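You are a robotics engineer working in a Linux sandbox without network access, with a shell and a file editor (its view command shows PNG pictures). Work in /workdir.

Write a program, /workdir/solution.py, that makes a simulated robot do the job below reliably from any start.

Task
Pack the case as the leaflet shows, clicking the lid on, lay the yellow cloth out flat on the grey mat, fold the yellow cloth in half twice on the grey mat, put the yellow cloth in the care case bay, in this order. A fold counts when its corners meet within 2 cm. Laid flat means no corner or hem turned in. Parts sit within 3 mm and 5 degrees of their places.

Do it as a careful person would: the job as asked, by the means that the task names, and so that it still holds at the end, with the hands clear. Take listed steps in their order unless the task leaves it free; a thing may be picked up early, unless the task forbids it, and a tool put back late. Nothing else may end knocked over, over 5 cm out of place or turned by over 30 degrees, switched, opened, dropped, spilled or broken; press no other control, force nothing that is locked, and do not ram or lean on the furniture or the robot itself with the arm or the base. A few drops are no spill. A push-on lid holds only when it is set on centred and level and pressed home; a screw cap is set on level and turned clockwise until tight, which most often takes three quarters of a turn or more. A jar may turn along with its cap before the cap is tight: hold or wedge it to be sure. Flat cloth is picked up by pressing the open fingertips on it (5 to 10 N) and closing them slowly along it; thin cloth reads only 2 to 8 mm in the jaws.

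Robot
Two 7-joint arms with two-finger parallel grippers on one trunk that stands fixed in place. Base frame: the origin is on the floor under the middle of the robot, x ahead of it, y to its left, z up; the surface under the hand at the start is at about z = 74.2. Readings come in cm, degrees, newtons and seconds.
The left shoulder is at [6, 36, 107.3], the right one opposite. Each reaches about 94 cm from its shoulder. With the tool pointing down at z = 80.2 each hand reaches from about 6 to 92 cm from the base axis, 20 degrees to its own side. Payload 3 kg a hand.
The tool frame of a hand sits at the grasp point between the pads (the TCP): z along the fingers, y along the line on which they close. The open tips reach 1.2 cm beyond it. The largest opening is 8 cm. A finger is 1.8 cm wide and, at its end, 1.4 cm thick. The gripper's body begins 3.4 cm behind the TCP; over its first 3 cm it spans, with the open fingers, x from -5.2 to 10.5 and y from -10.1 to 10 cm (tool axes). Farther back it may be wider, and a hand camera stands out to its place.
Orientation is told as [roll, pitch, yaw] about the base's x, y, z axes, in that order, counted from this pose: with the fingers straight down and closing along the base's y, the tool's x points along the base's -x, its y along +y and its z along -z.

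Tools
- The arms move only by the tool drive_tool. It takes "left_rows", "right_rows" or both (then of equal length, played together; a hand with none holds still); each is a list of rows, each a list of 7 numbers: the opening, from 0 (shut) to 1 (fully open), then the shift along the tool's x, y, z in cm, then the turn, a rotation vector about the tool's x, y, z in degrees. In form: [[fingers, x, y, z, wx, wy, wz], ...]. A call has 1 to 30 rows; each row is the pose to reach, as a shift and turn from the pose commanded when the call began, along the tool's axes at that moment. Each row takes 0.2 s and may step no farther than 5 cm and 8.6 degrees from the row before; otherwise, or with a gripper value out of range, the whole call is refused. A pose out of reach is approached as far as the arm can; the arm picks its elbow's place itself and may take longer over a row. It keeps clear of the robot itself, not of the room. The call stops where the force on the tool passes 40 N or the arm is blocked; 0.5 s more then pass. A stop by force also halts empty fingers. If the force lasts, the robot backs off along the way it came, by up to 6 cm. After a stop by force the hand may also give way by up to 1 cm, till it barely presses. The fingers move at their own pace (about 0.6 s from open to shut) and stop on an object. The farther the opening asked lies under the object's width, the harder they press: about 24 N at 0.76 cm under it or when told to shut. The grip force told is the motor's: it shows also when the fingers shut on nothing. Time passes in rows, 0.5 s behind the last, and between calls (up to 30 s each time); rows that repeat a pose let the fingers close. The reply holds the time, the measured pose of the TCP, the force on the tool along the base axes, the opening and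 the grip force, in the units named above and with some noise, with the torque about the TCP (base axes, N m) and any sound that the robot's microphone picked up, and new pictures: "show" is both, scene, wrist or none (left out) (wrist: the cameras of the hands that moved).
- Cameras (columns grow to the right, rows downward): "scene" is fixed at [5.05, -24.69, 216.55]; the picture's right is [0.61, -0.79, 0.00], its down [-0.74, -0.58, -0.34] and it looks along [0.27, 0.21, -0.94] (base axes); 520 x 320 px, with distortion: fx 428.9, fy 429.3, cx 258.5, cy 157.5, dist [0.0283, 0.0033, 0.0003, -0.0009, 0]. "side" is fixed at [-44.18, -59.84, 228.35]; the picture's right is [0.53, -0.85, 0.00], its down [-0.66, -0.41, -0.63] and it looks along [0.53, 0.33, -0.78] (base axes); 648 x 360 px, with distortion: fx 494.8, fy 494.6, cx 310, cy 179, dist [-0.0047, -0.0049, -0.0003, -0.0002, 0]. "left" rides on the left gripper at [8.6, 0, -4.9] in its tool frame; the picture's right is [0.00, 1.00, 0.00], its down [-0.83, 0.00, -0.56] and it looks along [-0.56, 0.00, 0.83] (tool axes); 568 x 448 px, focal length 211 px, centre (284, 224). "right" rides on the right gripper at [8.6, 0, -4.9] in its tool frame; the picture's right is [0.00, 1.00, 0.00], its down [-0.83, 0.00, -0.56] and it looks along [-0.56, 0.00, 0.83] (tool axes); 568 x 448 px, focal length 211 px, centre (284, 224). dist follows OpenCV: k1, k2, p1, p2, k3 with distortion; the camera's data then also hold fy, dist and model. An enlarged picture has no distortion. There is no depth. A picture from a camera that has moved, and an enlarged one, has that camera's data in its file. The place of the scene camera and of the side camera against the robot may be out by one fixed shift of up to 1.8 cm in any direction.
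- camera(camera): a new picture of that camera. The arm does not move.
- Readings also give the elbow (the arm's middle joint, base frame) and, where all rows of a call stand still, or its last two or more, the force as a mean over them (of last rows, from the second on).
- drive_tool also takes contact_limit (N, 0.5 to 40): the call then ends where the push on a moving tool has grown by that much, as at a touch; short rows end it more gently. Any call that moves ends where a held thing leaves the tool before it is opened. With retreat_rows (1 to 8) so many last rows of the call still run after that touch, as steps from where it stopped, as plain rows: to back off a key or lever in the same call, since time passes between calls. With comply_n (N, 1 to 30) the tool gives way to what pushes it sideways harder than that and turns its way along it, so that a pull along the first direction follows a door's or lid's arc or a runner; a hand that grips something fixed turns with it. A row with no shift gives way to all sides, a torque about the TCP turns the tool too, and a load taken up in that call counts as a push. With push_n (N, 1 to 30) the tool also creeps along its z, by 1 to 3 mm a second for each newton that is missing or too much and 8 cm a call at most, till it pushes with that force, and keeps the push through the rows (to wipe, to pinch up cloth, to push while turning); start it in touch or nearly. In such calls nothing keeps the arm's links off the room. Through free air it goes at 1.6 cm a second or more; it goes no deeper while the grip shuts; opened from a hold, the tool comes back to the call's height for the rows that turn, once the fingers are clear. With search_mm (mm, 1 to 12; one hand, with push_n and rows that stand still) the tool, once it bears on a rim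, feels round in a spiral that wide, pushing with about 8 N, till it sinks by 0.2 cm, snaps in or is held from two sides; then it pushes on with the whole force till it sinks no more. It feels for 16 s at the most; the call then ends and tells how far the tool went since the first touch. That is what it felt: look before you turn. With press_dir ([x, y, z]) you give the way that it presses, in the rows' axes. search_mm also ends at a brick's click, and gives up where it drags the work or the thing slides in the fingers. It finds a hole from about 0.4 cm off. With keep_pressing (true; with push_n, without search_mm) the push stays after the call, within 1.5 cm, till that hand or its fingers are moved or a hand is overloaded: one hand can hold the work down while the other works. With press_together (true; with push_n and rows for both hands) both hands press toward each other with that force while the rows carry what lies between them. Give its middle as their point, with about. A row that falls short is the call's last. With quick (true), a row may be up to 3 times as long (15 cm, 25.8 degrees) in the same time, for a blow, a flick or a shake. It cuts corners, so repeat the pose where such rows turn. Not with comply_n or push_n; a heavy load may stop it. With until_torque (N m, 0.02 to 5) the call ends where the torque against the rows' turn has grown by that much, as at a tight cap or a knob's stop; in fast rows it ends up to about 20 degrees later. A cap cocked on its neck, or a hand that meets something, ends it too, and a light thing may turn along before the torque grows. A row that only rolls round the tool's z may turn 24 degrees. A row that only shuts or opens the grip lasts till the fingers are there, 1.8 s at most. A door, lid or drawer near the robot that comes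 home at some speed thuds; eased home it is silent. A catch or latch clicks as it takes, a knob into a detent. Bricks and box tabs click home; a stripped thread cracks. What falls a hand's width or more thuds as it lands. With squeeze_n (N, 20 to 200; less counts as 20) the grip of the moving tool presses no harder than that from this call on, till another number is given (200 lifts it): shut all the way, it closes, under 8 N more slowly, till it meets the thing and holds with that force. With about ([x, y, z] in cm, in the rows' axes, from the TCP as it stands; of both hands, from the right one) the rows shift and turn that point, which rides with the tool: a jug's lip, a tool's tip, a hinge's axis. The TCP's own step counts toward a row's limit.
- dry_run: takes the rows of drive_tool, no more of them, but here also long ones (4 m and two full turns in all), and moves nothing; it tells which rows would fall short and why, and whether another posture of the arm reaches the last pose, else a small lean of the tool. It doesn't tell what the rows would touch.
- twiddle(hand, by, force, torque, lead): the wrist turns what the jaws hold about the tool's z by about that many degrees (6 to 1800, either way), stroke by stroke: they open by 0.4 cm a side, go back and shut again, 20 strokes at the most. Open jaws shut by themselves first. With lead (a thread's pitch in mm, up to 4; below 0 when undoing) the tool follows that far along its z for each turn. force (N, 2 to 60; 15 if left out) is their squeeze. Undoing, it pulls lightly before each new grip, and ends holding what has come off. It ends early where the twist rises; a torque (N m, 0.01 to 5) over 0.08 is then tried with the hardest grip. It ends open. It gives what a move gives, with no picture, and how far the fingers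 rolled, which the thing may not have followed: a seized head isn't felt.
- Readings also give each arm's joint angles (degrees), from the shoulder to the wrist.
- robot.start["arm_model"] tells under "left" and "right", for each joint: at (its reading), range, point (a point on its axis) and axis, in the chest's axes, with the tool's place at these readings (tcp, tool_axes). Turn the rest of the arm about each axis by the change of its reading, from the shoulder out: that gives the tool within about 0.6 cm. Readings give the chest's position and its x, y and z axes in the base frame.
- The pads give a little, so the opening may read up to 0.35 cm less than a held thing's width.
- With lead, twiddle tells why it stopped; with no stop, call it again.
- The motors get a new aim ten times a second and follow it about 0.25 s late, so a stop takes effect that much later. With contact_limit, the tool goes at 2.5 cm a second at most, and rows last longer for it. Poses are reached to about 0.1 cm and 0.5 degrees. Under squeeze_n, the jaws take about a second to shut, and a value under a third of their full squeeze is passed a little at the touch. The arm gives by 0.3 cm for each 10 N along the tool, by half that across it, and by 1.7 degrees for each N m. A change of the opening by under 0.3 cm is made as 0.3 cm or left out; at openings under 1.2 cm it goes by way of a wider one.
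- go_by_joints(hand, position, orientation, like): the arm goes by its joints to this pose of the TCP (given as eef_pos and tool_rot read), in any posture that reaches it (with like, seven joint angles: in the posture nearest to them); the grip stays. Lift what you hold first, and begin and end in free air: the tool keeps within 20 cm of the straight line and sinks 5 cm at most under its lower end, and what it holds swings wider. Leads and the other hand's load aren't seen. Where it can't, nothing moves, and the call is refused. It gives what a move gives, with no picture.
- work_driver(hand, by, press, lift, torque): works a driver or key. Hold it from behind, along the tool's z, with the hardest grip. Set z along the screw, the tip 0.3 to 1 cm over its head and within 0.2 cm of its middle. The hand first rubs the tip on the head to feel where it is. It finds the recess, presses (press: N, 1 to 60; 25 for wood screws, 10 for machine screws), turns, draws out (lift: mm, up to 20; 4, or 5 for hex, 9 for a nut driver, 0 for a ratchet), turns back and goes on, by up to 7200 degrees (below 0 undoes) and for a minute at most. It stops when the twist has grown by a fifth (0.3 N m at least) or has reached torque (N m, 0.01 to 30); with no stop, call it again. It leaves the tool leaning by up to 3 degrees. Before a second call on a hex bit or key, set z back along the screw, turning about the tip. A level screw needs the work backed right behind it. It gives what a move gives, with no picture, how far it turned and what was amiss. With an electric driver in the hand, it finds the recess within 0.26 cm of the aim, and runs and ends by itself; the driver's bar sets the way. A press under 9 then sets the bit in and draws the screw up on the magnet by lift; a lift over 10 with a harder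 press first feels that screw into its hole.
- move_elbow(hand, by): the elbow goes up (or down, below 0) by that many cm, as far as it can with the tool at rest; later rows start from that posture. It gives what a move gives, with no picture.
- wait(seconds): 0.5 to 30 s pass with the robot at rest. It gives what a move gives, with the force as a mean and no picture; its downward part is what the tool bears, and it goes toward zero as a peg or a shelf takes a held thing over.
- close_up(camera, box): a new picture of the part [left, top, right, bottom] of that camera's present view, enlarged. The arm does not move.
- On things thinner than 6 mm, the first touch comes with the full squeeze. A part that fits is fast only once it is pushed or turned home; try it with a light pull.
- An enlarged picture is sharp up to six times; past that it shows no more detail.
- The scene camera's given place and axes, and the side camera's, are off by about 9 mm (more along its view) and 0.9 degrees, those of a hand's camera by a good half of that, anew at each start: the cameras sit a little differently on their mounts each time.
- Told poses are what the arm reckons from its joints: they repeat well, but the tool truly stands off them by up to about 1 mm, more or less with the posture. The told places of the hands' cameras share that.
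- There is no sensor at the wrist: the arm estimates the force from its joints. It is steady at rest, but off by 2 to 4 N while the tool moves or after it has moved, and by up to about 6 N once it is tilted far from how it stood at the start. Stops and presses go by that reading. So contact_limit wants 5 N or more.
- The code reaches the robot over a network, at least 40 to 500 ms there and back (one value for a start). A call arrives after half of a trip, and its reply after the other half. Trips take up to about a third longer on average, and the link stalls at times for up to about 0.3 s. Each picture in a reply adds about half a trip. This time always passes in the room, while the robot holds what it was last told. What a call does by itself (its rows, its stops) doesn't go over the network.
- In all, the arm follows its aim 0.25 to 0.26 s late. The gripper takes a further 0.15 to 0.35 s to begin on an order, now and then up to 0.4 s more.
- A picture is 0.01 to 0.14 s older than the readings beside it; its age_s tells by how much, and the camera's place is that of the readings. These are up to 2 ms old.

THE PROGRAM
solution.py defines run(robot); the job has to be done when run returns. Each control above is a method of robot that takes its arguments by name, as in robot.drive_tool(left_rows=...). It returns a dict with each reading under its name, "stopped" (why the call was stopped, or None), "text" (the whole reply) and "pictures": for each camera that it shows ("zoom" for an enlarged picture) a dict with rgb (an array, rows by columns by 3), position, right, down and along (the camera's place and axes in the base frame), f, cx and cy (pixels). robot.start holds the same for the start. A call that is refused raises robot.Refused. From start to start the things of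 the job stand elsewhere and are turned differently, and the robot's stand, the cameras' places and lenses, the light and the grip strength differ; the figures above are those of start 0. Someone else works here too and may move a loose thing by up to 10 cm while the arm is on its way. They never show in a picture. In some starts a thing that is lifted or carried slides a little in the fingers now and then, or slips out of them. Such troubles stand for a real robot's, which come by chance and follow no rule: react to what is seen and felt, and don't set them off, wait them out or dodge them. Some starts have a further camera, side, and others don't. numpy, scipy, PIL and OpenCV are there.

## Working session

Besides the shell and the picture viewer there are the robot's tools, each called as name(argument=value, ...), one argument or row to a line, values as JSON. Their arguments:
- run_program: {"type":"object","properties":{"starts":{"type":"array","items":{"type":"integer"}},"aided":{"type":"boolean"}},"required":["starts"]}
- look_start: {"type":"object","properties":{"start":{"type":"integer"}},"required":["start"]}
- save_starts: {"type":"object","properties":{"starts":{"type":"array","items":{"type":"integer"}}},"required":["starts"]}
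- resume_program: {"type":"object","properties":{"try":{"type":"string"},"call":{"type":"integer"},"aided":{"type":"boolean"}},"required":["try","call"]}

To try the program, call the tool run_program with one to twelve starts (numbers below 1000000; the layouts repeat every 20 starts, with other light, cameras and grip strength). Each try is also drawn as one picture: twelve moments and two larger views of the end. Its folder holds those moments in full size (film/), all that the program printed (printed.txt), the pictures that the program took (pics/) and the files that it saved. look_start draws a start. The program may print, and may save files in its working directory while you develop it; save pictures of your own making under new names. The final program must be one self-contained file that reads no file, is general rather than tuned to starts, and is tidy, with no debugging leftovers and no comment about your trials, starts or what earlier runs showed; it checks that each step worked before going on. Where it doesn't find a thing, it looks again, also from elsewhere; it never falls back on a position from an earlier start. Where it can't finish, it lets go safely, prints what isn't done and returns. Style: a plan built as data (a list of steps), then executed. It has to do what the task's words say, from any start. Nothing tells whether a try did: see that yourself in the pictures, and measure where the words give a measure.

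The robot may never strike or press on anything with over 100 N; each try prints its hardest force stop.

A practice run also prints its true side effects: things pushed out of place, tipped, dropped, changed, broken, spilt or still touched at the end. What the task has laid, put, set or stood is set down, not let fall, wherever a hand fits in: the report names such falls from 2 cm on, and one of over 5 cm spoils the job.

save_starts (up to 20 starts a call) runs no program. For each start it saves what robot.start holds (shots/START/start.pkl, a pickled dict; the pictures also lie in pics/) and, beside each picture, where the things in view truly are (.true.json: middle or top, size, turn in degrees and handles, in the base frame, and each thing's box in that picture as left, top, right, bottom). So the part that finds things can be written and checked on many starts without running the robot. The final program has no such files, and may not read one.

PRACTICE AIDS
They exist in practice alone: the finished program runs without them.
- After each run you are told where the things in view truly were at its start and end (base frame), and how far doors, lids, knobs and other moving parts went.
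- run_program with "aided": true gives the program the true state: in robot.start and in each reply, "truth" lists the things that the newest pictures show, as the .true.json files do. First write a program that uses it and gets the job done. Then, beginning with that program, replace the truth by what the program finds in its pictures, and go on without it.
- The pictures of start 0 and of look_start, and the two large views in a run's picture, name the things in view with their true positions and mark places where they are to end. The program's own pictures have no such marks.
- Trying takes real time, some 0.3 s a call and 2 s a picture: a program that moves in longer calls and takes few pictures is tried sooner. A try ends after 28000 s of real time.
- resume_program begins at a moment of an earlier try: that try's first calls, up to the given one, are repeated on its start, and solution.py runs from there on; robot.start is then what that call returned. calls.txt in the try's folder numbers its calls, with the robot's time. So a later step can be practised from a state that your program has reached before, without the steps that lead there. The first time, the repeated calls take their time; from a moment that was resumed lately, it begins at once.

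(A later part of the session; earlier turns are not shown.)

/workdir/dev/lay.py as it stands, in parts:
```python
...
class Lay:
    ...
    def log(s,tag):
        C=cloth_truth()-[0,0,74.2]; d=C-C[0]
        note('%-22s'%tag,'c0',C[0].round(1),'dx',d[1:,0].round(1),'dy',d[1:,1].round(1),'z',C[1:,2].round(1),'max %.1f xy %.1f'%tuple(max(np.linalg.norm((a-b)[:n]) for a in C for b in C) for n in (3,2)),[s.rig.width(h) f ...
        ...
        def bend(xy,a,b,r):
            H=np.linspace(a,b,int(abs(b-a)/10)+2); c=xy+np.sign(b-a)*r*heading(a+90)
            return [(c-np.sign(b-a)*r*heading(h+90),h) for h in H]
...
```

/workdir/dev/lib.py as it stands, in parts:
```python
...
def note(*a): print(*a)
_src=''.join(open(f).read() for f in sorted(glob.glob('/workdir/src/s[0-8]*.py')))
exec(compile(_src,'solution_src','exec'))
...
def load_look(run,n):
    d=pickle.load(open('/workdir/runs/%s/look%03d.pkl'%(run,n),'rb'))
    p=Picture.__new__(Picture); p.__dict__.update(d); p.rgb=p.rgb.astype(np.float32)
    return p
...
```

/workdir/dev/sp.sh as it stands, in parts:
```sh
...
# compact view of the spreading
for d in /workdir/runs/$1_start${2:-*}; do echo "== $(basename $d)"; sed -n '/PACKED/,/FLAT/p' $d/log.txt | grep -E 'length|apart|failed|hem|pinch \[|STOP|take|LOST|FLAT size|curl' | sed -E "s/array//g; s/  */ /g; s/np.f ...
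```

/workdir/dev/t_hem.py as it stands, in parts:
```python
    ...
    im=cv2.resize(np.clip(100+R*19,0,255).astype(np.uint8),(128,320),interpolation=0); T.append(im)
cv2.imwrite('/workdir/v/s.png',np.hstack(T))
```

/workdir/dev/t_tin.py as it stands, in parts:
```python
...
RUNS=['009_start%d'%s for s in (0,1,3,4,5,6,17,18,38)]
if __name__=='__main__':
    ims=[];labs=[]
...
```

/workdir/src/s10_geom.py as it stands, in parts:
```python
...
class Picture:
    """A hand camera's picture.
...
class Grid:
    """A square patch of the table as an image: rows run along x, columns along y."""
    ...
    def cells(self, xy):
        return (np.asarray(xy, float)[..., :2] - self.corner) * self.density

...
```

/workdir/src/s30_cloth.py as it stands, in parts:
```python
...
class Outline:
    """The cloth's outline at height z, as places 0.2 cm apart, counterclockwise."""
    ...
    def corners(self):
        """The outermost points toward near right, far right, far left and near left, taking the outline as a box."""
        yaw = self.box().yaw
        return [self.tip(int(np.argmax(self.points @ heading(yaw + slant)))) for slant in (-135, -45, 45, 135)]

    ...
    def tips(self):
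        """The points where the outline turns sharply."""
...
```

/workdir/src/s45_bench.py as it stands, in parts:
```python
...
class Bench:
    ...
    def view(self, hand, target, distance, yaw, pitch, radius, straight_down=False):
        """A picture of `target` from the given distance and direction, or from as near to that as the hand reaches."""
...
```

View /workdir/runs/069_start14/shots.png

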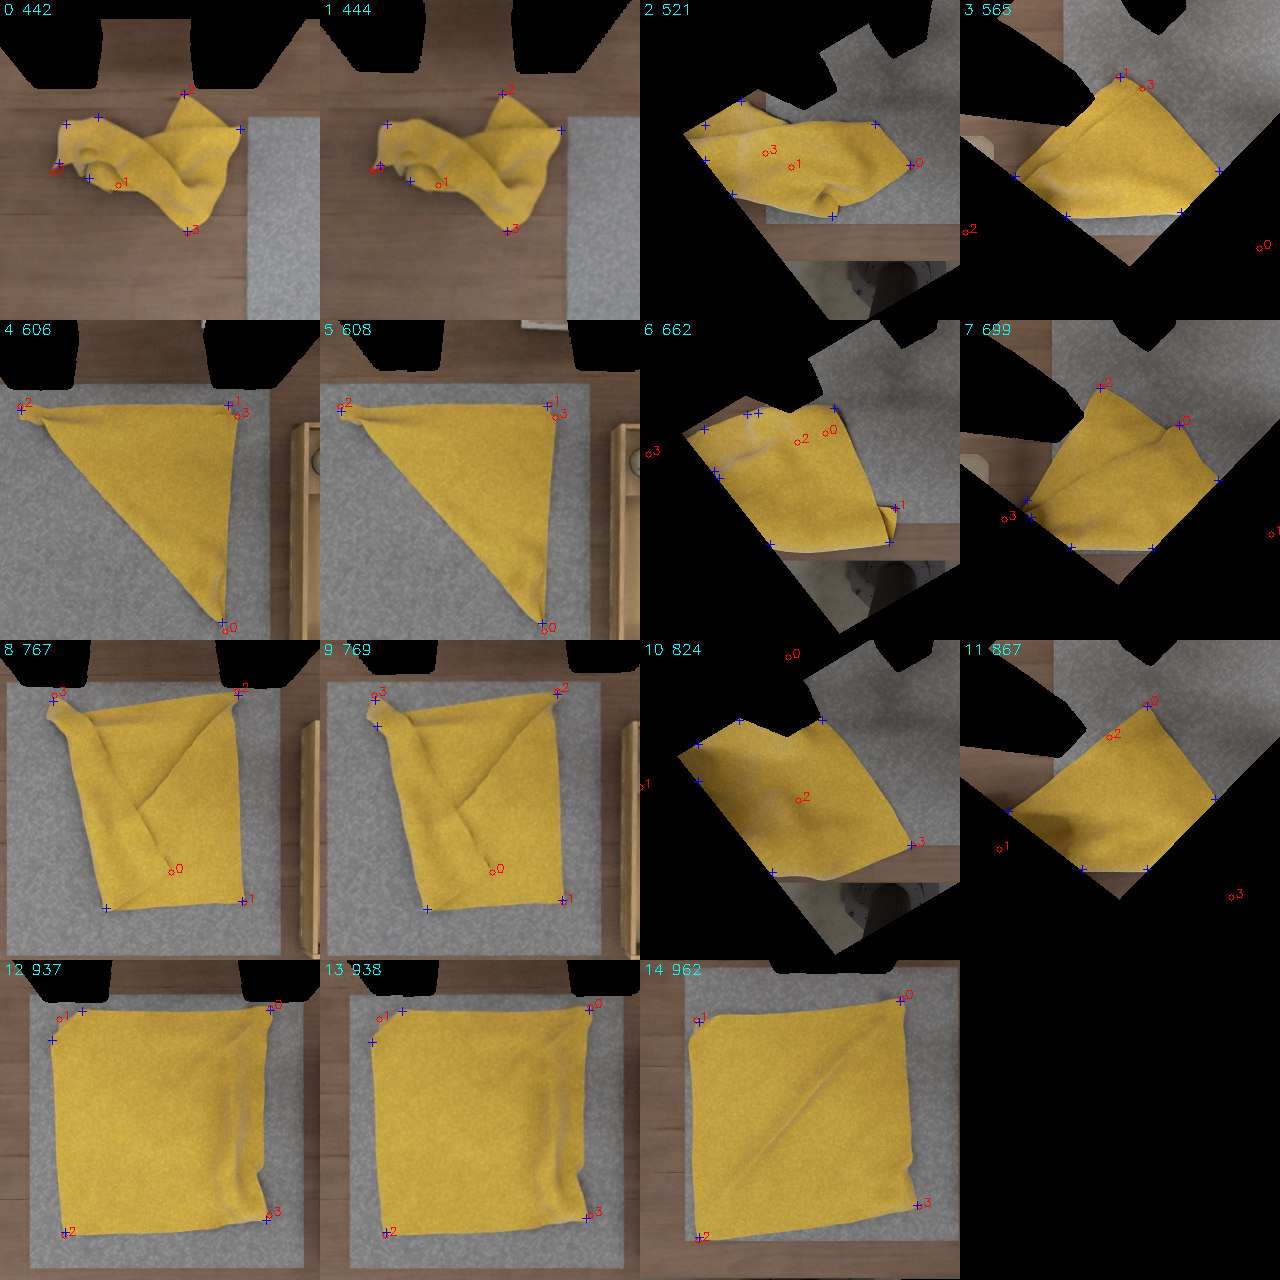

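View /workdir/runs/069_start16/shots.png

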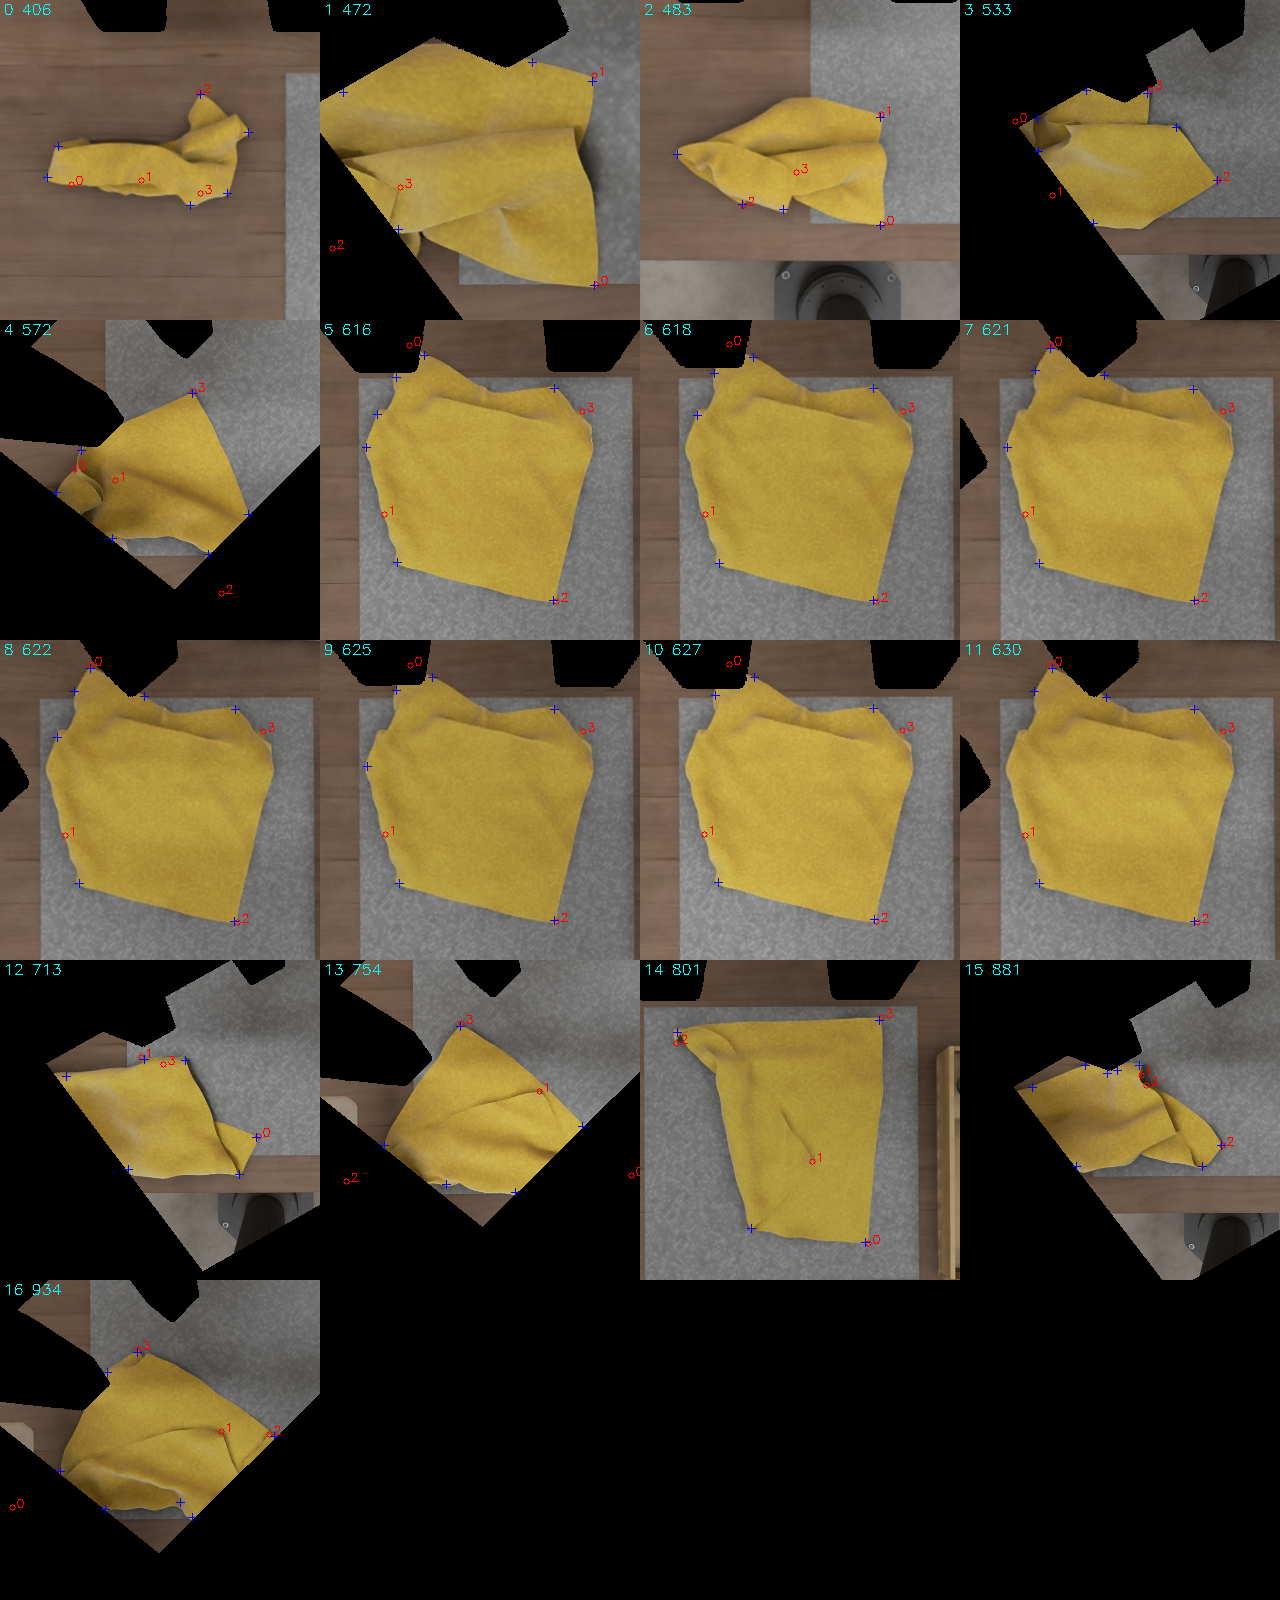

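```bash
cd /workdir; cat > dev/surv.py <<'E'
import sys,glob,re,pickle,numpy as np,cv2
src=''.join(open(f).read() for f in sorted(glob.glob('/workdir/src/s[0-8]*.py')))
def note(*a):pass
exec(src)
np.set_printoptions(precision=1,suppress=True,linewidth=200)
def load(f):
    d=pickle.load(open(f,'rb')); p=Picture.__new__(Picture); p.__dict__.update(d); p.rgb=p.rgb.astype(np.float32); return p
def surveys(run):
    last=None
    for l in open(run+'/log.txt'):
        m=re.search(r'look (\d+) ',l)
        if m: last=int(m.group(1))
        if re.search(r'\d spread ',l):
            C=np.array(eval(re.search(r'(\[\[.*\]\])',l).group(1)))
            yield float(l.split()[0]),load(run+'/look%03d.pkl'%last),C
def tile(p,o,C,tag,S=240):
    g=Grid(o.centre,22,S/44); im=np.ascontiguousarray(np.clip(np.nan_to_num(g.view(p,74.3)),0,255).astype(np.uint8)[::-1,::-1])
    px=lambda xy:tuple(int(round(v)) for v in (g.size-1-g.cells(xy))[::-1])
    for k,c in enumerate(C): cv2.circle(im,px(c),3,(255,0,0),1)
    for t in o.tips():
        if t.flaw<1.3: cv2.drawMarker(im,px(t.xy),(0,0,255),cv2.MARKER_CROSS,10,2)
    cv2.putText(im,tag,(3,14),0,0.5,(0,255,255),1); return im
def sheet(T,cols,name='/workdir/v/s.png'):
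    S=T[0].shape[0]; M=np.zeros((-(-len(T)//cols)*S,cols*S,3),np.uint8)
    for k,im in enumerate(T): M[k//cols*S:k//cols*S+S,k%cols*S:k%cols*S+S]=im
    cv2.imwrite(name,M[:,:,::-1])
if __name__=='__main__':
    T=[]; lo,hi=float(sys.argv[2]),float(sys.argv[3])
    for run in sorted(glob.glob('/workdir/runs/%s_start*'%sys.argv[1])):
        for t,p,C in surveys(run):
            o=Outline(p,C[:,:2].mean(0),74.4,40); sh=o.area/29.4**2
            if lo<sh<hi: T.append(tile(p,o,C,'%s %d %.2f'%(run.split('start')[1],t,sh)))
    sheet(T,6); print(len(T))
E
python3 dev/surv.py 069 0.35 0.97
```

```text
28
```

View /workdir/v/s.png

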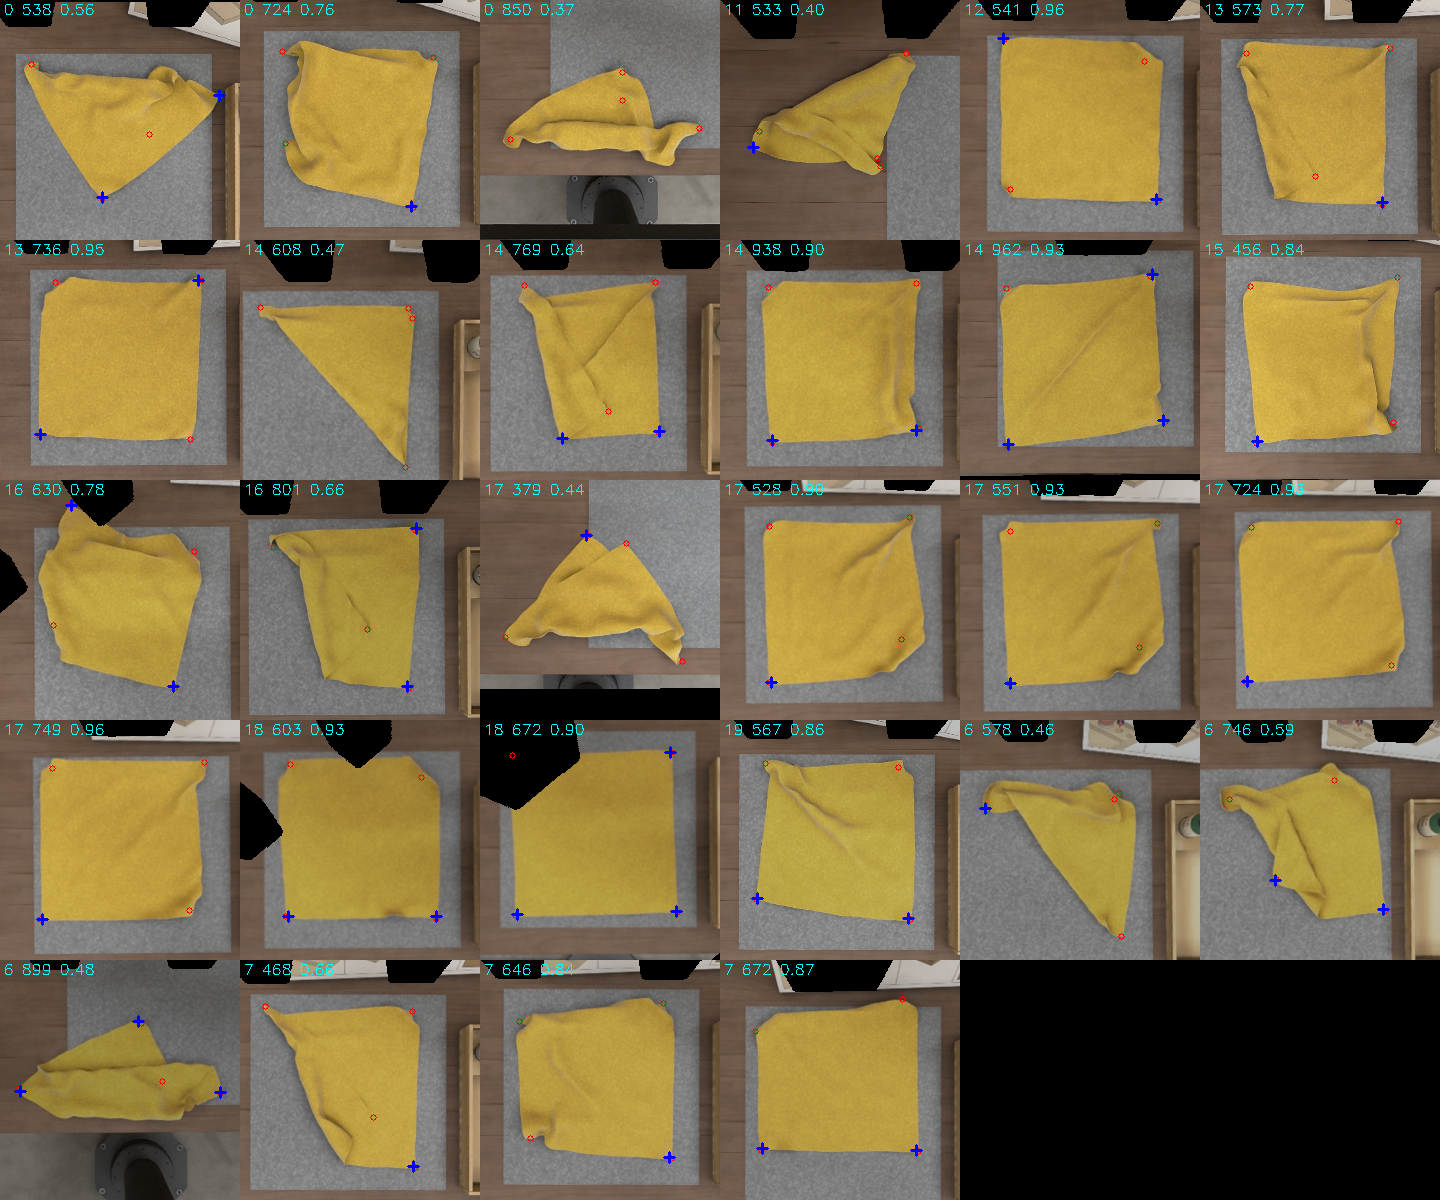

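```bash
cd /workdir; python3 - <<'E'
import json,glob,numpy as np
for s in list(range(20))+[25,38]:
    T={}
    for f in glob.glob(f'shots/{s}/pics/*.true.json')+glob.glob(f'shots/{s}/*.true.json'):
        d=json.load(open(f)); d=d if isinstance(d,list) else d.get('things',d)
        for t in d: T[t['name']]=t
    if not T: print(s,'none'); continue
    g=lambda n:np.array((T[n].get('centre') or T[n].get('top'))[:2]).round(0) if n in T else None
    M=g('grey mat'); print(s,M,[ (n[:8],(g(n)-M).tolist(),T[n].get('turn'),T[n].get('size')) for n in T if 'leaf' in n or 'card' in n], (g('yellow cloth')-M).tolist())
E
```

```text
0 [51. -4.] [('leaflet', [28.0, -25.0], None, [42.0, 19.3, 26.5])] [8.0, 36.0]
1 [56. -8.] [('leaflet', [29.0, -19.0], None, [42.0, 19.3, 26.5])] [11.0, 35.0]
2 [51. -8.] [('leaflet', [32.0, -32.0], None, [42.0, 19.3, 26.5])] [12.0, 32.0]
3 [61.  2.] [] [12.0, 34.0]
4 [ 51. -14.] [('leaflet', [29.0, -33.0], None, [42.0, 19.3, 26.5])] [9.0, 33.0]
5 [61. -4.] [('leaflet', [33.0, -19.0], None, [42.0, 19.3, 26.5])] [6.0, 32.0]
6 [56.  2.] [] [6.0, 34.0]
7 [51. -8.] [('leaflet', [31.0, -10.0], None, [42.0, 19.3, 26.5])] [12.0, 33.0]
8 [ 46. -14.] [('leaflet', [31.0, -25.0], None, [42.0, 19.3, 26.5])] [12.0, 33.0]
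9 [51. -8.] [('leaflet', [29.0, -26.0], None, [42.0, 19.3, 26.5])] [9.0, 33.0]
10 [56.  2.] [('leaflet', [33.0, -25.0], None, [42.0, 19.3, 26.5])] [7.0, 38.0]
11 [ 46. -18.] [('leaflet', [34.0, -24.0], None, [42.0, 19.3, 26.5])] [6.0, 37.0]
12 [ 56. -18.] [('leaflet', [32.0, -35.0], None, [42.0, 19.3, 26.5])] [12.0, 35.0]
13 [51. -8.] [('leaflet', [32.0, -22.0], None, [42.0, 19.3, 26.5])] [7.0, 32.0]
14 [61. -4.] [] [12.0, 32.0]
15 [56. -8.] [('leaflet', [29.0, -26.0], None, [42.0, 19.3, 26.5])] [11.0, 32.0]
16 [61. -4.] [] [6.0, 36.0]
17 [ 61. -18.] [('leaflet', [30.0, -15.0], None, [42.0, 19.3, 26.5])] [6.0, 37.0]
18 [66. -4.] [] [7.0, 33.0]
19 [56. -8.] [('leaflet', [31.0, -22.0], None, [42.0, 19.3, 26.5])] [6.0, 38.0]
25 none
38 none
```

```bash
cd /workdir; cat > dev/surv2.py <<'E'
exec(open('/workdir/dev/surv.py').read().split("if __name__")[0])
for run in sorted(glob.glob('/workdir/runs/%s_start*'%sys.argv[1])):
    for t,p,C in surveys(run):
        o=Outline(p,C[:,:2].mean(0),74.4,40); sh=o.area/29.4**2
        if .35<sh<.97:
            c=o.corners(); s=''
            for n,a,b in zip('RFLN',c,c[1:]+c[:1]):
                e=max(np.linalg.norm(C[:,:2]-k.xy,axis=1).min() for k in (a,b))
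                s+=' | %s %4.1f b%3.1f f%3.1f,%3.1f e%3.1f'%(n,np.linalg.norm(a.xy-b.xy),o.bend(a,b),min(a.flaw,9),min(b.flaw,9),min(e,9))
            print('%2s %d %.2f'%(run.split('start')[1],t,sh),s)
E
python3 dev/surv2.py 069
```

```text
 0 538 0.56  | R 11.8 b0.4 f1.0,1.1 e9.0 | F 25.3 b2.3 f1.1,3.4 e9.0 | L 27.4 b1.1 f3.4,1.0 e1.6 | N 28.3 b1.4 f1.0,1.0 e0.3
 0 724 0.76  | R 26.8 b0.3 f0.3,1.9 e1.1 | F 26.2 b1.6 f1.9,3.2 e2.4 | L 23.1 b1.5 f3.2,4.1 e5.4 | N 22.4 b1.4 f4.1,0.3 e5.4
 0 850 0.37  | R  8.3 b1.4 f2.4,4.8 e8.1 | F 33.6 b9.9 f4.8,4.5 e3.8 | L  4.8 b0.7 f4.5,3.7 e3.8 | N 30.6 b1.7 f3.7,2.4 e8.1
11 533 0.40  | R 21.9 b1.8 f2.7,2.5 e0.6 | F 32.0 b1.7 f2.5,2.4 e1.4 | L  6.7 b1.7 f2.4,6.1 e6.4 | N 18.7 b1.0 f6.1,2.7 e6.4
12 541 0.96  | R 25.2 b0.3 f0.3,2.4 e3.1 | F 29.1 b2.8 f2.4,0.9 e3.1 | L 28.5 b1.5 f0.9,2.0 e1.0 | N 26.8 b0.6 f2.0,0.3 e1.0
13 573 0.77  | R 28.8 b0.8 f0.4,1.8 e0.6 | F 26.1 b0.7 f1.8,1.6 e1.6 | L 28.5 b2.0 f1.6,2.2 e8.2 | N 19.5 b0.5 f2.2,0.4 e8.2
13 736 0.95  | R 28.7 b0.8 f1.4,1.4 e0.5 | F 28.0 b2.5 f1.4,3.7 e2.5 | L 25.8 b0.8 f3.7,0.7 e2.5 | N 27.3 b0.7 f0.7,1.4 e0.5
14 608 0.47  | R  2.4 b0.3 f2.8,1.5 e0.6 | F 26.7 b0.7 f1.5,6.1 e0.7 | L 38.3 b0.8 f6.1,3.3 e0.9 | N 26.6 b0.2 f3.3,2.8 e0.9
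14 769 0.64  | R 27.0 b1.1 f0.5,2.7 e0.4 | F 23.9 b1.9 f2.7,3.6 e0.6 | L 28.2 b0.7 f3.6,1.2 e9.0 | N 17.9 b0.2 f1.2,0.5 e9.0
14 938 0.90  | R 27.4 b1.6 f1.0,2.0 e0.6 | F 27.1 b1.5 f2.0,4.0 e0.8 | L 27.3 b1.5 f4.0,0.4 e0.8 | N 26.5 b0.8 f0.4,1.0 e0.6
14 962 0.93  | R 27.0 b1.0 f0.6,1.2 e0.6 | F 26.8 b0.6 f1.2,3.2 e0.6 | L 28.3 b1.1 f3.2,0.4 e0.4 | N 28.7 b0.8 f0.4,0.6 e0.4
15 456 0.84  | R 27.3 b2.0 f3.7,2.2 e1.2 | F 26.4 b1.9 f2.2,1.8 e0.7 | L 29.1 b1.8 f1.8,0.4 e0.7 | N 25.1 b0.6 f0.4,3.7 e1.2
16 630 0.78  | R 23.4 b1.1 f0.3,4.0 e2.0 | F 25.7 b2.7 f4.0,1.2 e2.0 | L 28.0 b4.8 f1.2,2.6 e6.3 | N 21.0 b0.6 f2.6,0.3 e6.3
16 801 0.66  | R 29.0 b0.9 f0.2,0.3 e0.4 | F 26.5 b0.7 f0.3,2.1 e1.9 | L 27.7 b2.9 f2.1,1.8 e9.0 | N 15.1 b0.5 f1.8,0.2 e9.0
17 379 0.44  | R 21.7 b3.0 f2.1,2.9 e2.1 | F  9.3 b1.2 f2.9,0.6 e2.1 | L 23.5 b0.8 f0.6,2.0 e0.8 | N 31.9 b5.4 f2.0,2.1 e0.8
17 528 0.90  | R 23.0 b0.6 f2.9,2.3 e3.8 | F 26.4 b1.1 f2.3,1.3 e0.5 | L 28.2 b0.8 f1.3,0.2 e0.5 | N 28.7 b3.7 f0.2,2.9 e3.8
17 551 0.93  | R 23.8 b1.3 f4.2,3.2 e3.1 | F 28.7 b1.7 f3.2,2.4 e1.6 | L 27.8 b0.3 f2.4,0.4 e1.6 | N 27.4 b3.2 f0.4,4.2 e3.1
17 724 0.93  | R 27.1 b1.6 f2.1,2.3 e0.8 | F 26.9 b0.9 f2.3,2.6 e0.2 | L 28.3 b1.9 f2.6,0.3 e0.4 | N 27.0 b0.5 f0.3,2.1 e0.8
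17 749 0.96  | R 28.0 b1.7 f2.5,1.7 e0.7 | F 27.7 b0.2 f1.7,2.6 e1.5 | L 29.3 b1.9 f2.6,0.3 e1.5 | N 27.0 b0.5 f0.3,2.5 e0.7
18 603 0.93  | R 29.3 b4.0 f0.3,3.0 e3.9 | F 21.9 b2.2 f3.0,3.0 e3.9 | L 28.2 b2.0 f3.0,0.6 e0.5 | N 27.2 b0.5 f0.6,0.3 e0.5
18 672 0.90  | R 29.1 b0.2 f0.2,0.4 e0.3 | F 31.0 b5.4 f0.4,2.7 e9.0 | L 18.3 b0.3 f2.7,0.3 e9.0 | N 29.0 b0.3 f0.3,0.2 e0.5
19 567 0.86  | R 28.8 b1.9 f0.5,2.7 e1.2 | F 24.9 b1.0 f2.7,2.0 e1.2 | L 24.8 b1.1 f2.0,0.7 e0.3 | N 27.8 b1.0 f0.7,0.5 e0.4
 6 578 0.46  | R 21.3 b0.7 f2.9,5.0 e5.4 | F 25.0 b4.8 f5.0,3.7 e6.0 | L  5.7 b1.3 f3.7,1.4 e6.0 | N 34.5 b3.7 f1.4,2.9 e0.9
 6 746 0.59  | R 28.5 b4.7 f0.3,1.2 e3.1 | F 20.6 b2.0 f1.2,1.9 e3.1 | L 29.1 b2.3 f1.9,2.6 e9.0 | N 11.9 b0.4 f2.6,0.3 e9.0
 6 899 0.48  | R 19.6 b2.6 f0.6,0.9 e0.2 | F 25.1 b2.1 f0.9,1.2 e0.4 | L  8.2 b0.8 f1.2,3.4 e8.4 | N 30.5 b3.5 f3.4,0.6 e8.4
 7 468 0.66  | R 27.9 b2.0 f0.4,4.0 e1.1 | F 26.0 b1.4 f4.0,4.9 e1.1 | L 32.1 b1.3 f4.9,3.5 e9.0 | N 12.6 b0.6 f3.5,0.4 e9.0
 7 646 0.84  | R 25.9 b0.8 f0.3,3.3 e2.5 | F 26.2 b3.3 f3.3,2.9 e2.5 | L 21.3 b1.7 f2.9,2.3 e1.4 | N 26.8 b1.7 f2.3,0.3 e1.2
 7 672 0.87  | R 26.2 b0.5 f0.2,1.4 e2.6 | F 28.6 b2.1 f1.4,2.7 e2.6 | L 22.1 b0.6 f2.7,0.8 e0.9 | N 28.2 b0.4 f0.8,0.2 e0.4
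```

```bash
cd /workdir; for s in 0 6 7 11 12 13 14 15 16 17 18 19; do echo $s $(grep -c untwist runs/069_start$s/log.txt) $(grep -c STOP runs/069_start$s/log.txt); done; sed -n '/PACKED/,$p' runs/069_start18/log.txt | sed 's/array//g; s/  */ /g; s/np.float64//g' | cut -c1-150 | sed -n '18,75p'; sed -n '/PACKED/,$p' runs/069_start15/log.txt | grep -B2 -A1 STOP | sed 's/array//g; s/  */ /g; s/np.float64//g' | cut -c1-200 | head -30
```

```text
0 1 2
6 1 0
7 0 0
11 3 9
12 0 1
13 1 1
14 2 2
15 1 12
16 1 5
17 1 0
18 0 2
19 0 1
 515.1 677 pinched [[57.5,-3.6,1.0],[51.1,10.8,0.1],[55.8,28.0,1.6],[59.8,5.7,2.4]] 0.38 3.6 {}
 522.9 700 hung [[77.2,-11.1,28.0],[70.6,1.3,11.1],[75.7,20.6,27.1],[80.5,6.0,6.2]] 0.29 29.3 {}
 522.9 700 [(0.17, ([-0.5, 0. , 1.2])), (0.23, ([ 0.3, -0.2, 0.3]))]
 540.0 751 look 42 right
 540.0 751 trailing [71.04 6.8 ] 92.02 0.13 true 3 0.4
 540.0 751 apart 23.86
 540.0 751 take right 90.0 true 3 0.4
 549.4 776 press ('r', ([68.66, 6.57, 95.38, 0. ]), ([ 0.12, -0.06, 0.11]), (4.8))
 558.0 799 pinch [('right', 0.21)]
 558.0 799 pinched [[53.5,-14.4,0.1],[61.3,1.3,0.1],[50.8,19.6,1.1],[69.4,6.7,0.1]] 0.63 2.3 {}
 566.3 823 hung [[45.6,-18.1,5.8],[50.1,8.8,4.3],[49.1,9.2,29.5],[49.5,-14.0,28.9]] 0.16 31.1 {}
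 566.3 823 [(0.17, ([-1.3, -2.7, 1. ])), (0.21, ([-0.4, 2.3, -0.2]))]
 587.0 875 look 43 right
 589.1 878 look 44 right
 592.4 882 look 45 right
 594.6 885 look 46 right
 597.7 889 look 47 right
 599.9 892 look 48 right
 603.2 895 look 49 right
 603.2 896 spread [[53.4,-17.2,0.3],[53.7,10.5,0.1],[81.6,9.6,0.1],[79.2,-14.3,0.0]] 0.95 2.0 {}
 603.2 896 flat? 802.67 [25.56 25.62 28.07 27.13] [0.25 5.18 3.05 0.65] [1.58 3.27 1.94 0.52] 15.99
 603.2 896 hem 0.91 5.18 0.93 0 0
 617.3 914 press ('l', ([55.77, 8.21, 0. , 0. ]), ([-0.03, -0.02, 0.16]), (4.2)) ('r', ([ 55.48, -15.13, 0. , 0. ]), ([0.01, 0.01, 0.13]), (4.2))
 629.5 932 look 50 right
 629.5 932 spread [[48.3,-17.4,0.1],[48.5,12.3,0.1],[77.5,10.8,0.1],[77.3,-15.6,0.5]] 0.99 1.2 {}
 629.5 932 flat? 858.0 [28.71 25.88 28.87 29.17] [0.35 2.54 2.22 0.27] [1.12 0.91 1.67 0.22] 17.47
 629.5 932 hem 0.35 2.54 0.99 1 0
 643.6 949 press ('l', ([75.51, 8.37, 0. , -2.88]), ([-0.02, -0. , 0.14]), (3.2)) ('r', ([ 75.23, -13.7 , 0. , 0. ]), ([ 0. , -0.04, 0.13]), (3.5))
 655.8 963 look 51 right
 658.0 966 look 52 right
 661.3 970 look 53 right
 663.6 972 look 54 right
 666.8 975 look 55 right
 669.1 977 look 56 right
 672.5 980 look 57 right
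 672.5 980 spread [[50.7,-18.0,0.1],[50.2,11.6,0.1],[79.5,12.2,0.1],[80.1,-17.0,0.5]] 1.0 0.6 {}
 672.5 980 flat? 779.45 [29.03 31.01 18.11 28.99] [0.27 0.37 2.67 0.28] [0.23 5.41 0.21 0.35] 15.58
 672.5 980 hem 0.28 2.67 0.9 2 0
 686.7 990 press ('l', ([52.33, 9.32, 0. , 0. ]), ([-0.02, -0.02, 0.15]), (3.8)) ('r', ([ 52.84, -15.87, 0. , 0. ]), ([ 0.02, -0.05, 0.12]), (6.0))
 697.0 999 look 58 right
 697.0 1000 spread [[48.1,-17.2,0.2],[48.4,12.5,0.1],[77.9,12.1,0.1],[77.6,-16.7,0.5]] 1.0 0.7 {}
 697.0 1000 flat? 868.33 [29.25 28.39 29. 29.29] [0.37 0.39 0.41 0.45] [0.28 0.37 0.56 0.21] 17.65
 697.0 1000 curl [0.12 0.8 0.42 0.34]
 708.2 1009 ironed [[48.1,-17.2,0.2],[48.4,12.5,0.1],[77.9,12.1,0.1],[77.5,-16.7,0.5]] 1.0 0.6 {}
 711.2 1012 look 59 right
 711.2 1013 spread [[48.1,-17.2,0.2],[48.4,12.5,0.1],[77.9,12.1,0.1],[77.5,-16.7,0.5]] 1.0 0.6 {}
 711.2 1013 flat? 869.0 [29.27 28.44 29.02 29.31] [0.45 0.25 0.35 0.42] [0.28 0.35 0.52 0.21] 17.68
 711.2 1013 FLAT size [29.81 29.7 ] area 869.0 sides [29.27 28.44 29.02 29.31] flaw [0.45 0.25 0.35 0.42] bend [0.28 0.35 0.52 0.21] [[48.3, -17.1], [
 711.2 1013 FLAT [[48.1,-17.2,0.2],[48.4,12.5,0.1],[77.9,12.1,0.1],[77.5,-16.7,0.5]] 1.0 0.6 {}
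 725.1 1028 press ('l', ([49.53, -2.49, -0.09, 0. ]), ([ 0.06, -0.02, 0.17]), (4.5)) ('r', ([76.26, -2.3 , 0. , -5.88]), ([0.04, 0.06, 0.11]), (2.7))
 734.4 1059 pinch [('left', 0.21), ('right', 0.19)]
 734.4 1059 pinched [[48.1,-15.0,0.3],[48.3,10.1,0.1],[77.8,10.1,0.1],[77.6,-14.6,0.5]] 0.86 2.6 {}
 741.6 1080 hung [[51.2,9.0,4.0],[52.3,9.6,4.1],[81.5,9.8,6.0],[80.4,9.5,4.2]] 0.1 18.7 {01:1.3,23:2.1}
 741.6 1080 [(0.21, ([ 1.2, -0.8, 0.3])), (0.19, ([-3.7, 1. , -0.2]))]
 748.9 1114 laid [[51.1,6.6,0.1],[51.5,6.7,0.1],[80.9,6.5,0.2],[80.5,6.7,0.1]] 0.49 2.7 {01:0.4,23:0.5}
 759.6 1134 look 60 right
 761.7 1137 look 61 right
 765.0 1141 look 62 right
 333.4 471 pinch [('left', 0.19)]
 333.4 471 pinched [[62.0,30.8,-0.1],[62.9,23.6,-0.1],[79.3,19.0,-0.1],[74.7,18.8,0.9]] 0.21 5.3 {23:4.7}
 341.1 494 STOP left hand out of reach, approached as far as the arm can row 19 (row 19: the arm would meet the other arm; short by 0.7 cm and 1.0 degrees)
 342.1 496 STOP left hand out of reach, approached as far as the arm can row 2 (row 2: the arm would meet the other arm; short by 0.4 cm and 1.0 degrees)
 343.1 499 STOP left hand out of reach, approached as far as the arm can row 2 (row 2: the arm would meet the other arm; short by 0.4 cm and 1.0 degrees)
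 344.2 501 hung [[45.0,-20.7,17.7],[50.6,-20.4,5.8],[52.4,-10.6,19.7],[50.0,-16.8,42.5]] 0.16 44.3 {}
--
 433.6 768 hung [[35.9,1.0,3.2],[36.9,-21.6,7.1],[43.0,-22.3,31.2],[38.7,4.2,29.7]] 0.23 31.6 {}
 433.6 768 [(0.19, ([ 0.2, 14.7, -0.2])), (0.19, ([ 0.4, -15.9, 0.2]))]
 439.3 786 STOP stopped in row 17 (left hand): the arm was blocked (forearm on the other arm); the commanded pose is now the m None
 440.0 789 STOP stopped in row 1 (left hand): the arm was blocked (forearm on the other arm); the commanded pose is now the me None
 440.9 793 STOP stopped in row 2 (left hand): the arm was blocked (forearm on the other arm); the commanded pose is now the me None
 441.6 795 STOP stopped in row 1 (left hand): the arm was blocked (forearm on the other arm); the commanded pose is now the me None
 442.7 800 STOP stopped in row 3 (left hand): the arm was blocked (arm near the other arm); the commanded pose is now the meas None
 443.6 803 STOP stopped in row 2 (left hand): the arm was blocked (arm near the other arm); the commanded pose is now the meas None
 456.7 820 look 35 right
--
 579.1 1014 [(0.21, ([ 1. , -0.1, 1.5])), (0.23, ([ 0. , -1.9, -0.2]))]
 585.4 1031 laid [[41.3,1.9,0.1],[41.3,1.7,0.1],[71.2,1.5,0.1],[70.9,1.6,0.1]] 0.5 2.8 {01:0.2,23:0.3}
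 588.9 1036 STOP left hand out of reach, approached as far as the arm can row 1 (row 1: the arm would meet the other arm; short by 2.7 cm and 0.0 degrees)
 589.6 1036 STOP left hand out of reach, approached as far as the arm can row 1 (row 1: the arm would meet the other arm; short by 2.7 cm and 0.0 degrees)
 590.4 1037 STOP left hand out of reach, approached as far as the arm can row 1 (row 1: the arm would meet the other arm; short by 2.7 cm and 0.0 degrees)
 592.6 1038 look 40 right
```

```bash
cd /workdir; ls runs/069_start15 | grep -v look; grep -nE " 4(2|3|4)[0-9]\.[0-9]" runs/069_start15/calls.txt | head -20 | cut -c1-220; sed -n '/PACKED/,$p' runs/069_start15/log.txt | sed 's/array//g; s/  */ /g; s/np.float64//g' | cut -c1-170 | sed -n '18,34p'; for s in 11 16 14 12; do echo == $s; grep -E "STOP|untwist" runs/069_start$s/log.txt | sed 's/array//g; s/  */ /g; s/np.float64//g' | cut -c1-230; done
```

```text
bench.pkl
calls.txt
film
film.png
log.txt
pics
printed.txt
shots.png
solution.py
214:214 422.6 s drive_tool
215:215 424.2 s drive_tool
216:216 425.3 s drive_tool
217:217 426.3 s drive_tool
218:218 428.9 s drive_tool
219:219 432.4 s drive_tool
220:220 433.6 s drive_tool
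221:221 435.4 s drive_tool
222:222 439.3 s drive_tool
223:223 440.0 s drive_tool
224:224 440.9 s drive_tool
225:225 441.6 s drive_tool
226:226 442.7 s drive_tool
227:227 443.6 s drive_tool
228:228 445.0 s drive_tool
229:229 446.5 s drive_tool
 358.0 540 length 32.96
 358.0 540 take right 90.0 true 1 5.7
 365.3 556 press ('r', ([ 51.49, -4.74, -12.42, 0. ]), ([-0.03, 0.07, -0.03]), (0.9))
 372.9 572 pinch [('right', 0.23)]
 372.9 572 pinched [[37.3,2.9,-0.1],[55.5,-9.1,0.1],[48.5,7.0,0.1],[49.5,22.9,2.1]] 0.6 3.9 {}
 379.4 586 hung [[54.6,-4.4,14.2],[71.1,-15.0,27.1],[68.1,3.2,7.0],[65.1,15.5,27.6]] 0.41 29.5 {}
 379.4 586 [(0.23, ([1.2, 1.3, 0.3])), (0.19, ([-0.9, -1.6, -1.2]))]
 393.9 625 look 34 right
 393.9 625 trailing [61.04 1.94] 76.53 0.19 true 2 0.2
 393.9 625 apart 23.63
 393.9 625 take right 90.0 true 2 0.2
 401.3 654 press ('r', ([58.66, 2.22, 83.45, 0. ]), ([ 0. , -0.01, 0. ]), (1.1))
 408.5 680 pinch [('right', 0.02)]
 408.5 680 pinched [[40.9,-4.9,0.1],[43.2,-17.9,0.2],[62.0,2.6,0.6],[40.5,14.5,1.5]] 0.6 3.4 {}
 408.5 680 CLOTH LOST {'right'} [([58.61, 2.21, 76. ])]
 409.9 685 take right -180.0 true 2 1.2
 418.9 715 press ('r', ([ 57.66, 2.33, 173.45, -0. ]), ([-0.03, -0.04, 0.01]), (1.4))
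== 11
 138.2 166 STOP stopped in row 10 (right hand): the held thing left the tool; the commanded pose is now the measured one None
 295.8 362 untwist None [-37.1, -37.0, 96.0, 150.0, 60.1, 43.6, 8.9]
 499.4 785 STOP stopped in row 5 (right hand): the held thing left the tool; the commanded pose is now the measured one None
 701.8 1370 STOP stopped in row 8 (right hand): the held thing left the tool; the commanded pose is now the measured one None
 894.8 1840 STOP right hand out of reach, approached as far as the arm can row 4 (row 4: the arm would meet the other arm; short by 1.2 cm and 4.0 degrees)
 894.8 1840 untwist right hand out of reach, approached as far as the arm can [0.0, 20.0, 33.0, 124.6, -14.5, 43.0, 22.4]
 904.1 1858 STOP right hand out of reach, approached as far as the arm can row 11 (row 11: the arm would meet the other arm; short by 1.1 cm and 0.0 degrees)
 904.9 1859 STOP right hand out of reach, approached as far as the arm can row 1 (row 1: the arm would meet the other arm; short by 1.0 cm and 0.0 degrees)
 906.0 1862 STOP right hand out of reach, approached as far as the arm can row 2 (row 2: the arm would meet the other arm; short by 0.5 cm and 0.0 degrees)
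 907.5 1865 STOP right hand out of reach, approached as far as the arm can row 1 (row 1: the arm would meet the robot's body; short by 0.0 cm and 0.0 degrees)
 918.6 1883 STOP right hand out of reach, approached as far as the arm can row 2 (row 2: the arm would meet the other arm; short by 0.2 cm and 7.0 degrees)
 918.6 1883 untwist right hand out of reach, approached as far as the arm can [39.6, 16.2, -6.4, 128.6, 3.3, 35.4, 12.5]
== 16
 356.7 461 untwist None [99.6, -59.5, -74.7, 127.9, -62.1, 93.3, -25.1]
 500.8 773 STOP close stopped in row 9 (left hand): the held thing left the tool; the commanded pose is now the measured one
 544.6 934 STOP close stopped in row 8 (right hand): the held thing left the tool; the commanded pose is now the measured one
 883.3 1823 STOP right hand out of reach, approached as far as the arm can row 4 (row 4: the arm would meet the other arm; short by 0.6 cm and 2.0 degrees)
 884.6 1828 STOP right hand out of reach, approached as far as the arm can row 3 (row 3: the arm would meet the other arm; short by 0.4 cm and 0.0 degrees)
 885.6 1830 STOP right hand out of reach, approached as far as the arm can row 1 (row 1: the arm would meet the robot's body; short by 0.0 cm and 0.0 degrees)
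== 14
 91.6 124 STOP stopped in row 6 (left hand): the held thing left the tool; the commanded pose is now the measured one None
 163.8 201 STOP stopped in row 3 (right hand): it sank and bears again, or is held from two sides; the commanded pose is now t None
 404.0 538 untwist None [-67.3, -61.8, 104.5, 122.0, 71.4, 63.9, -1.2]
 448.7 578 untwist None [151.5, -75.9, -109.5, 69.6, -69.7, 77.8, -38.8]
== 12
 12.8 16 STOP stopped in row 17 (right hand): the force on the tool passed its limit at 40 N (the readings are from after th None
```

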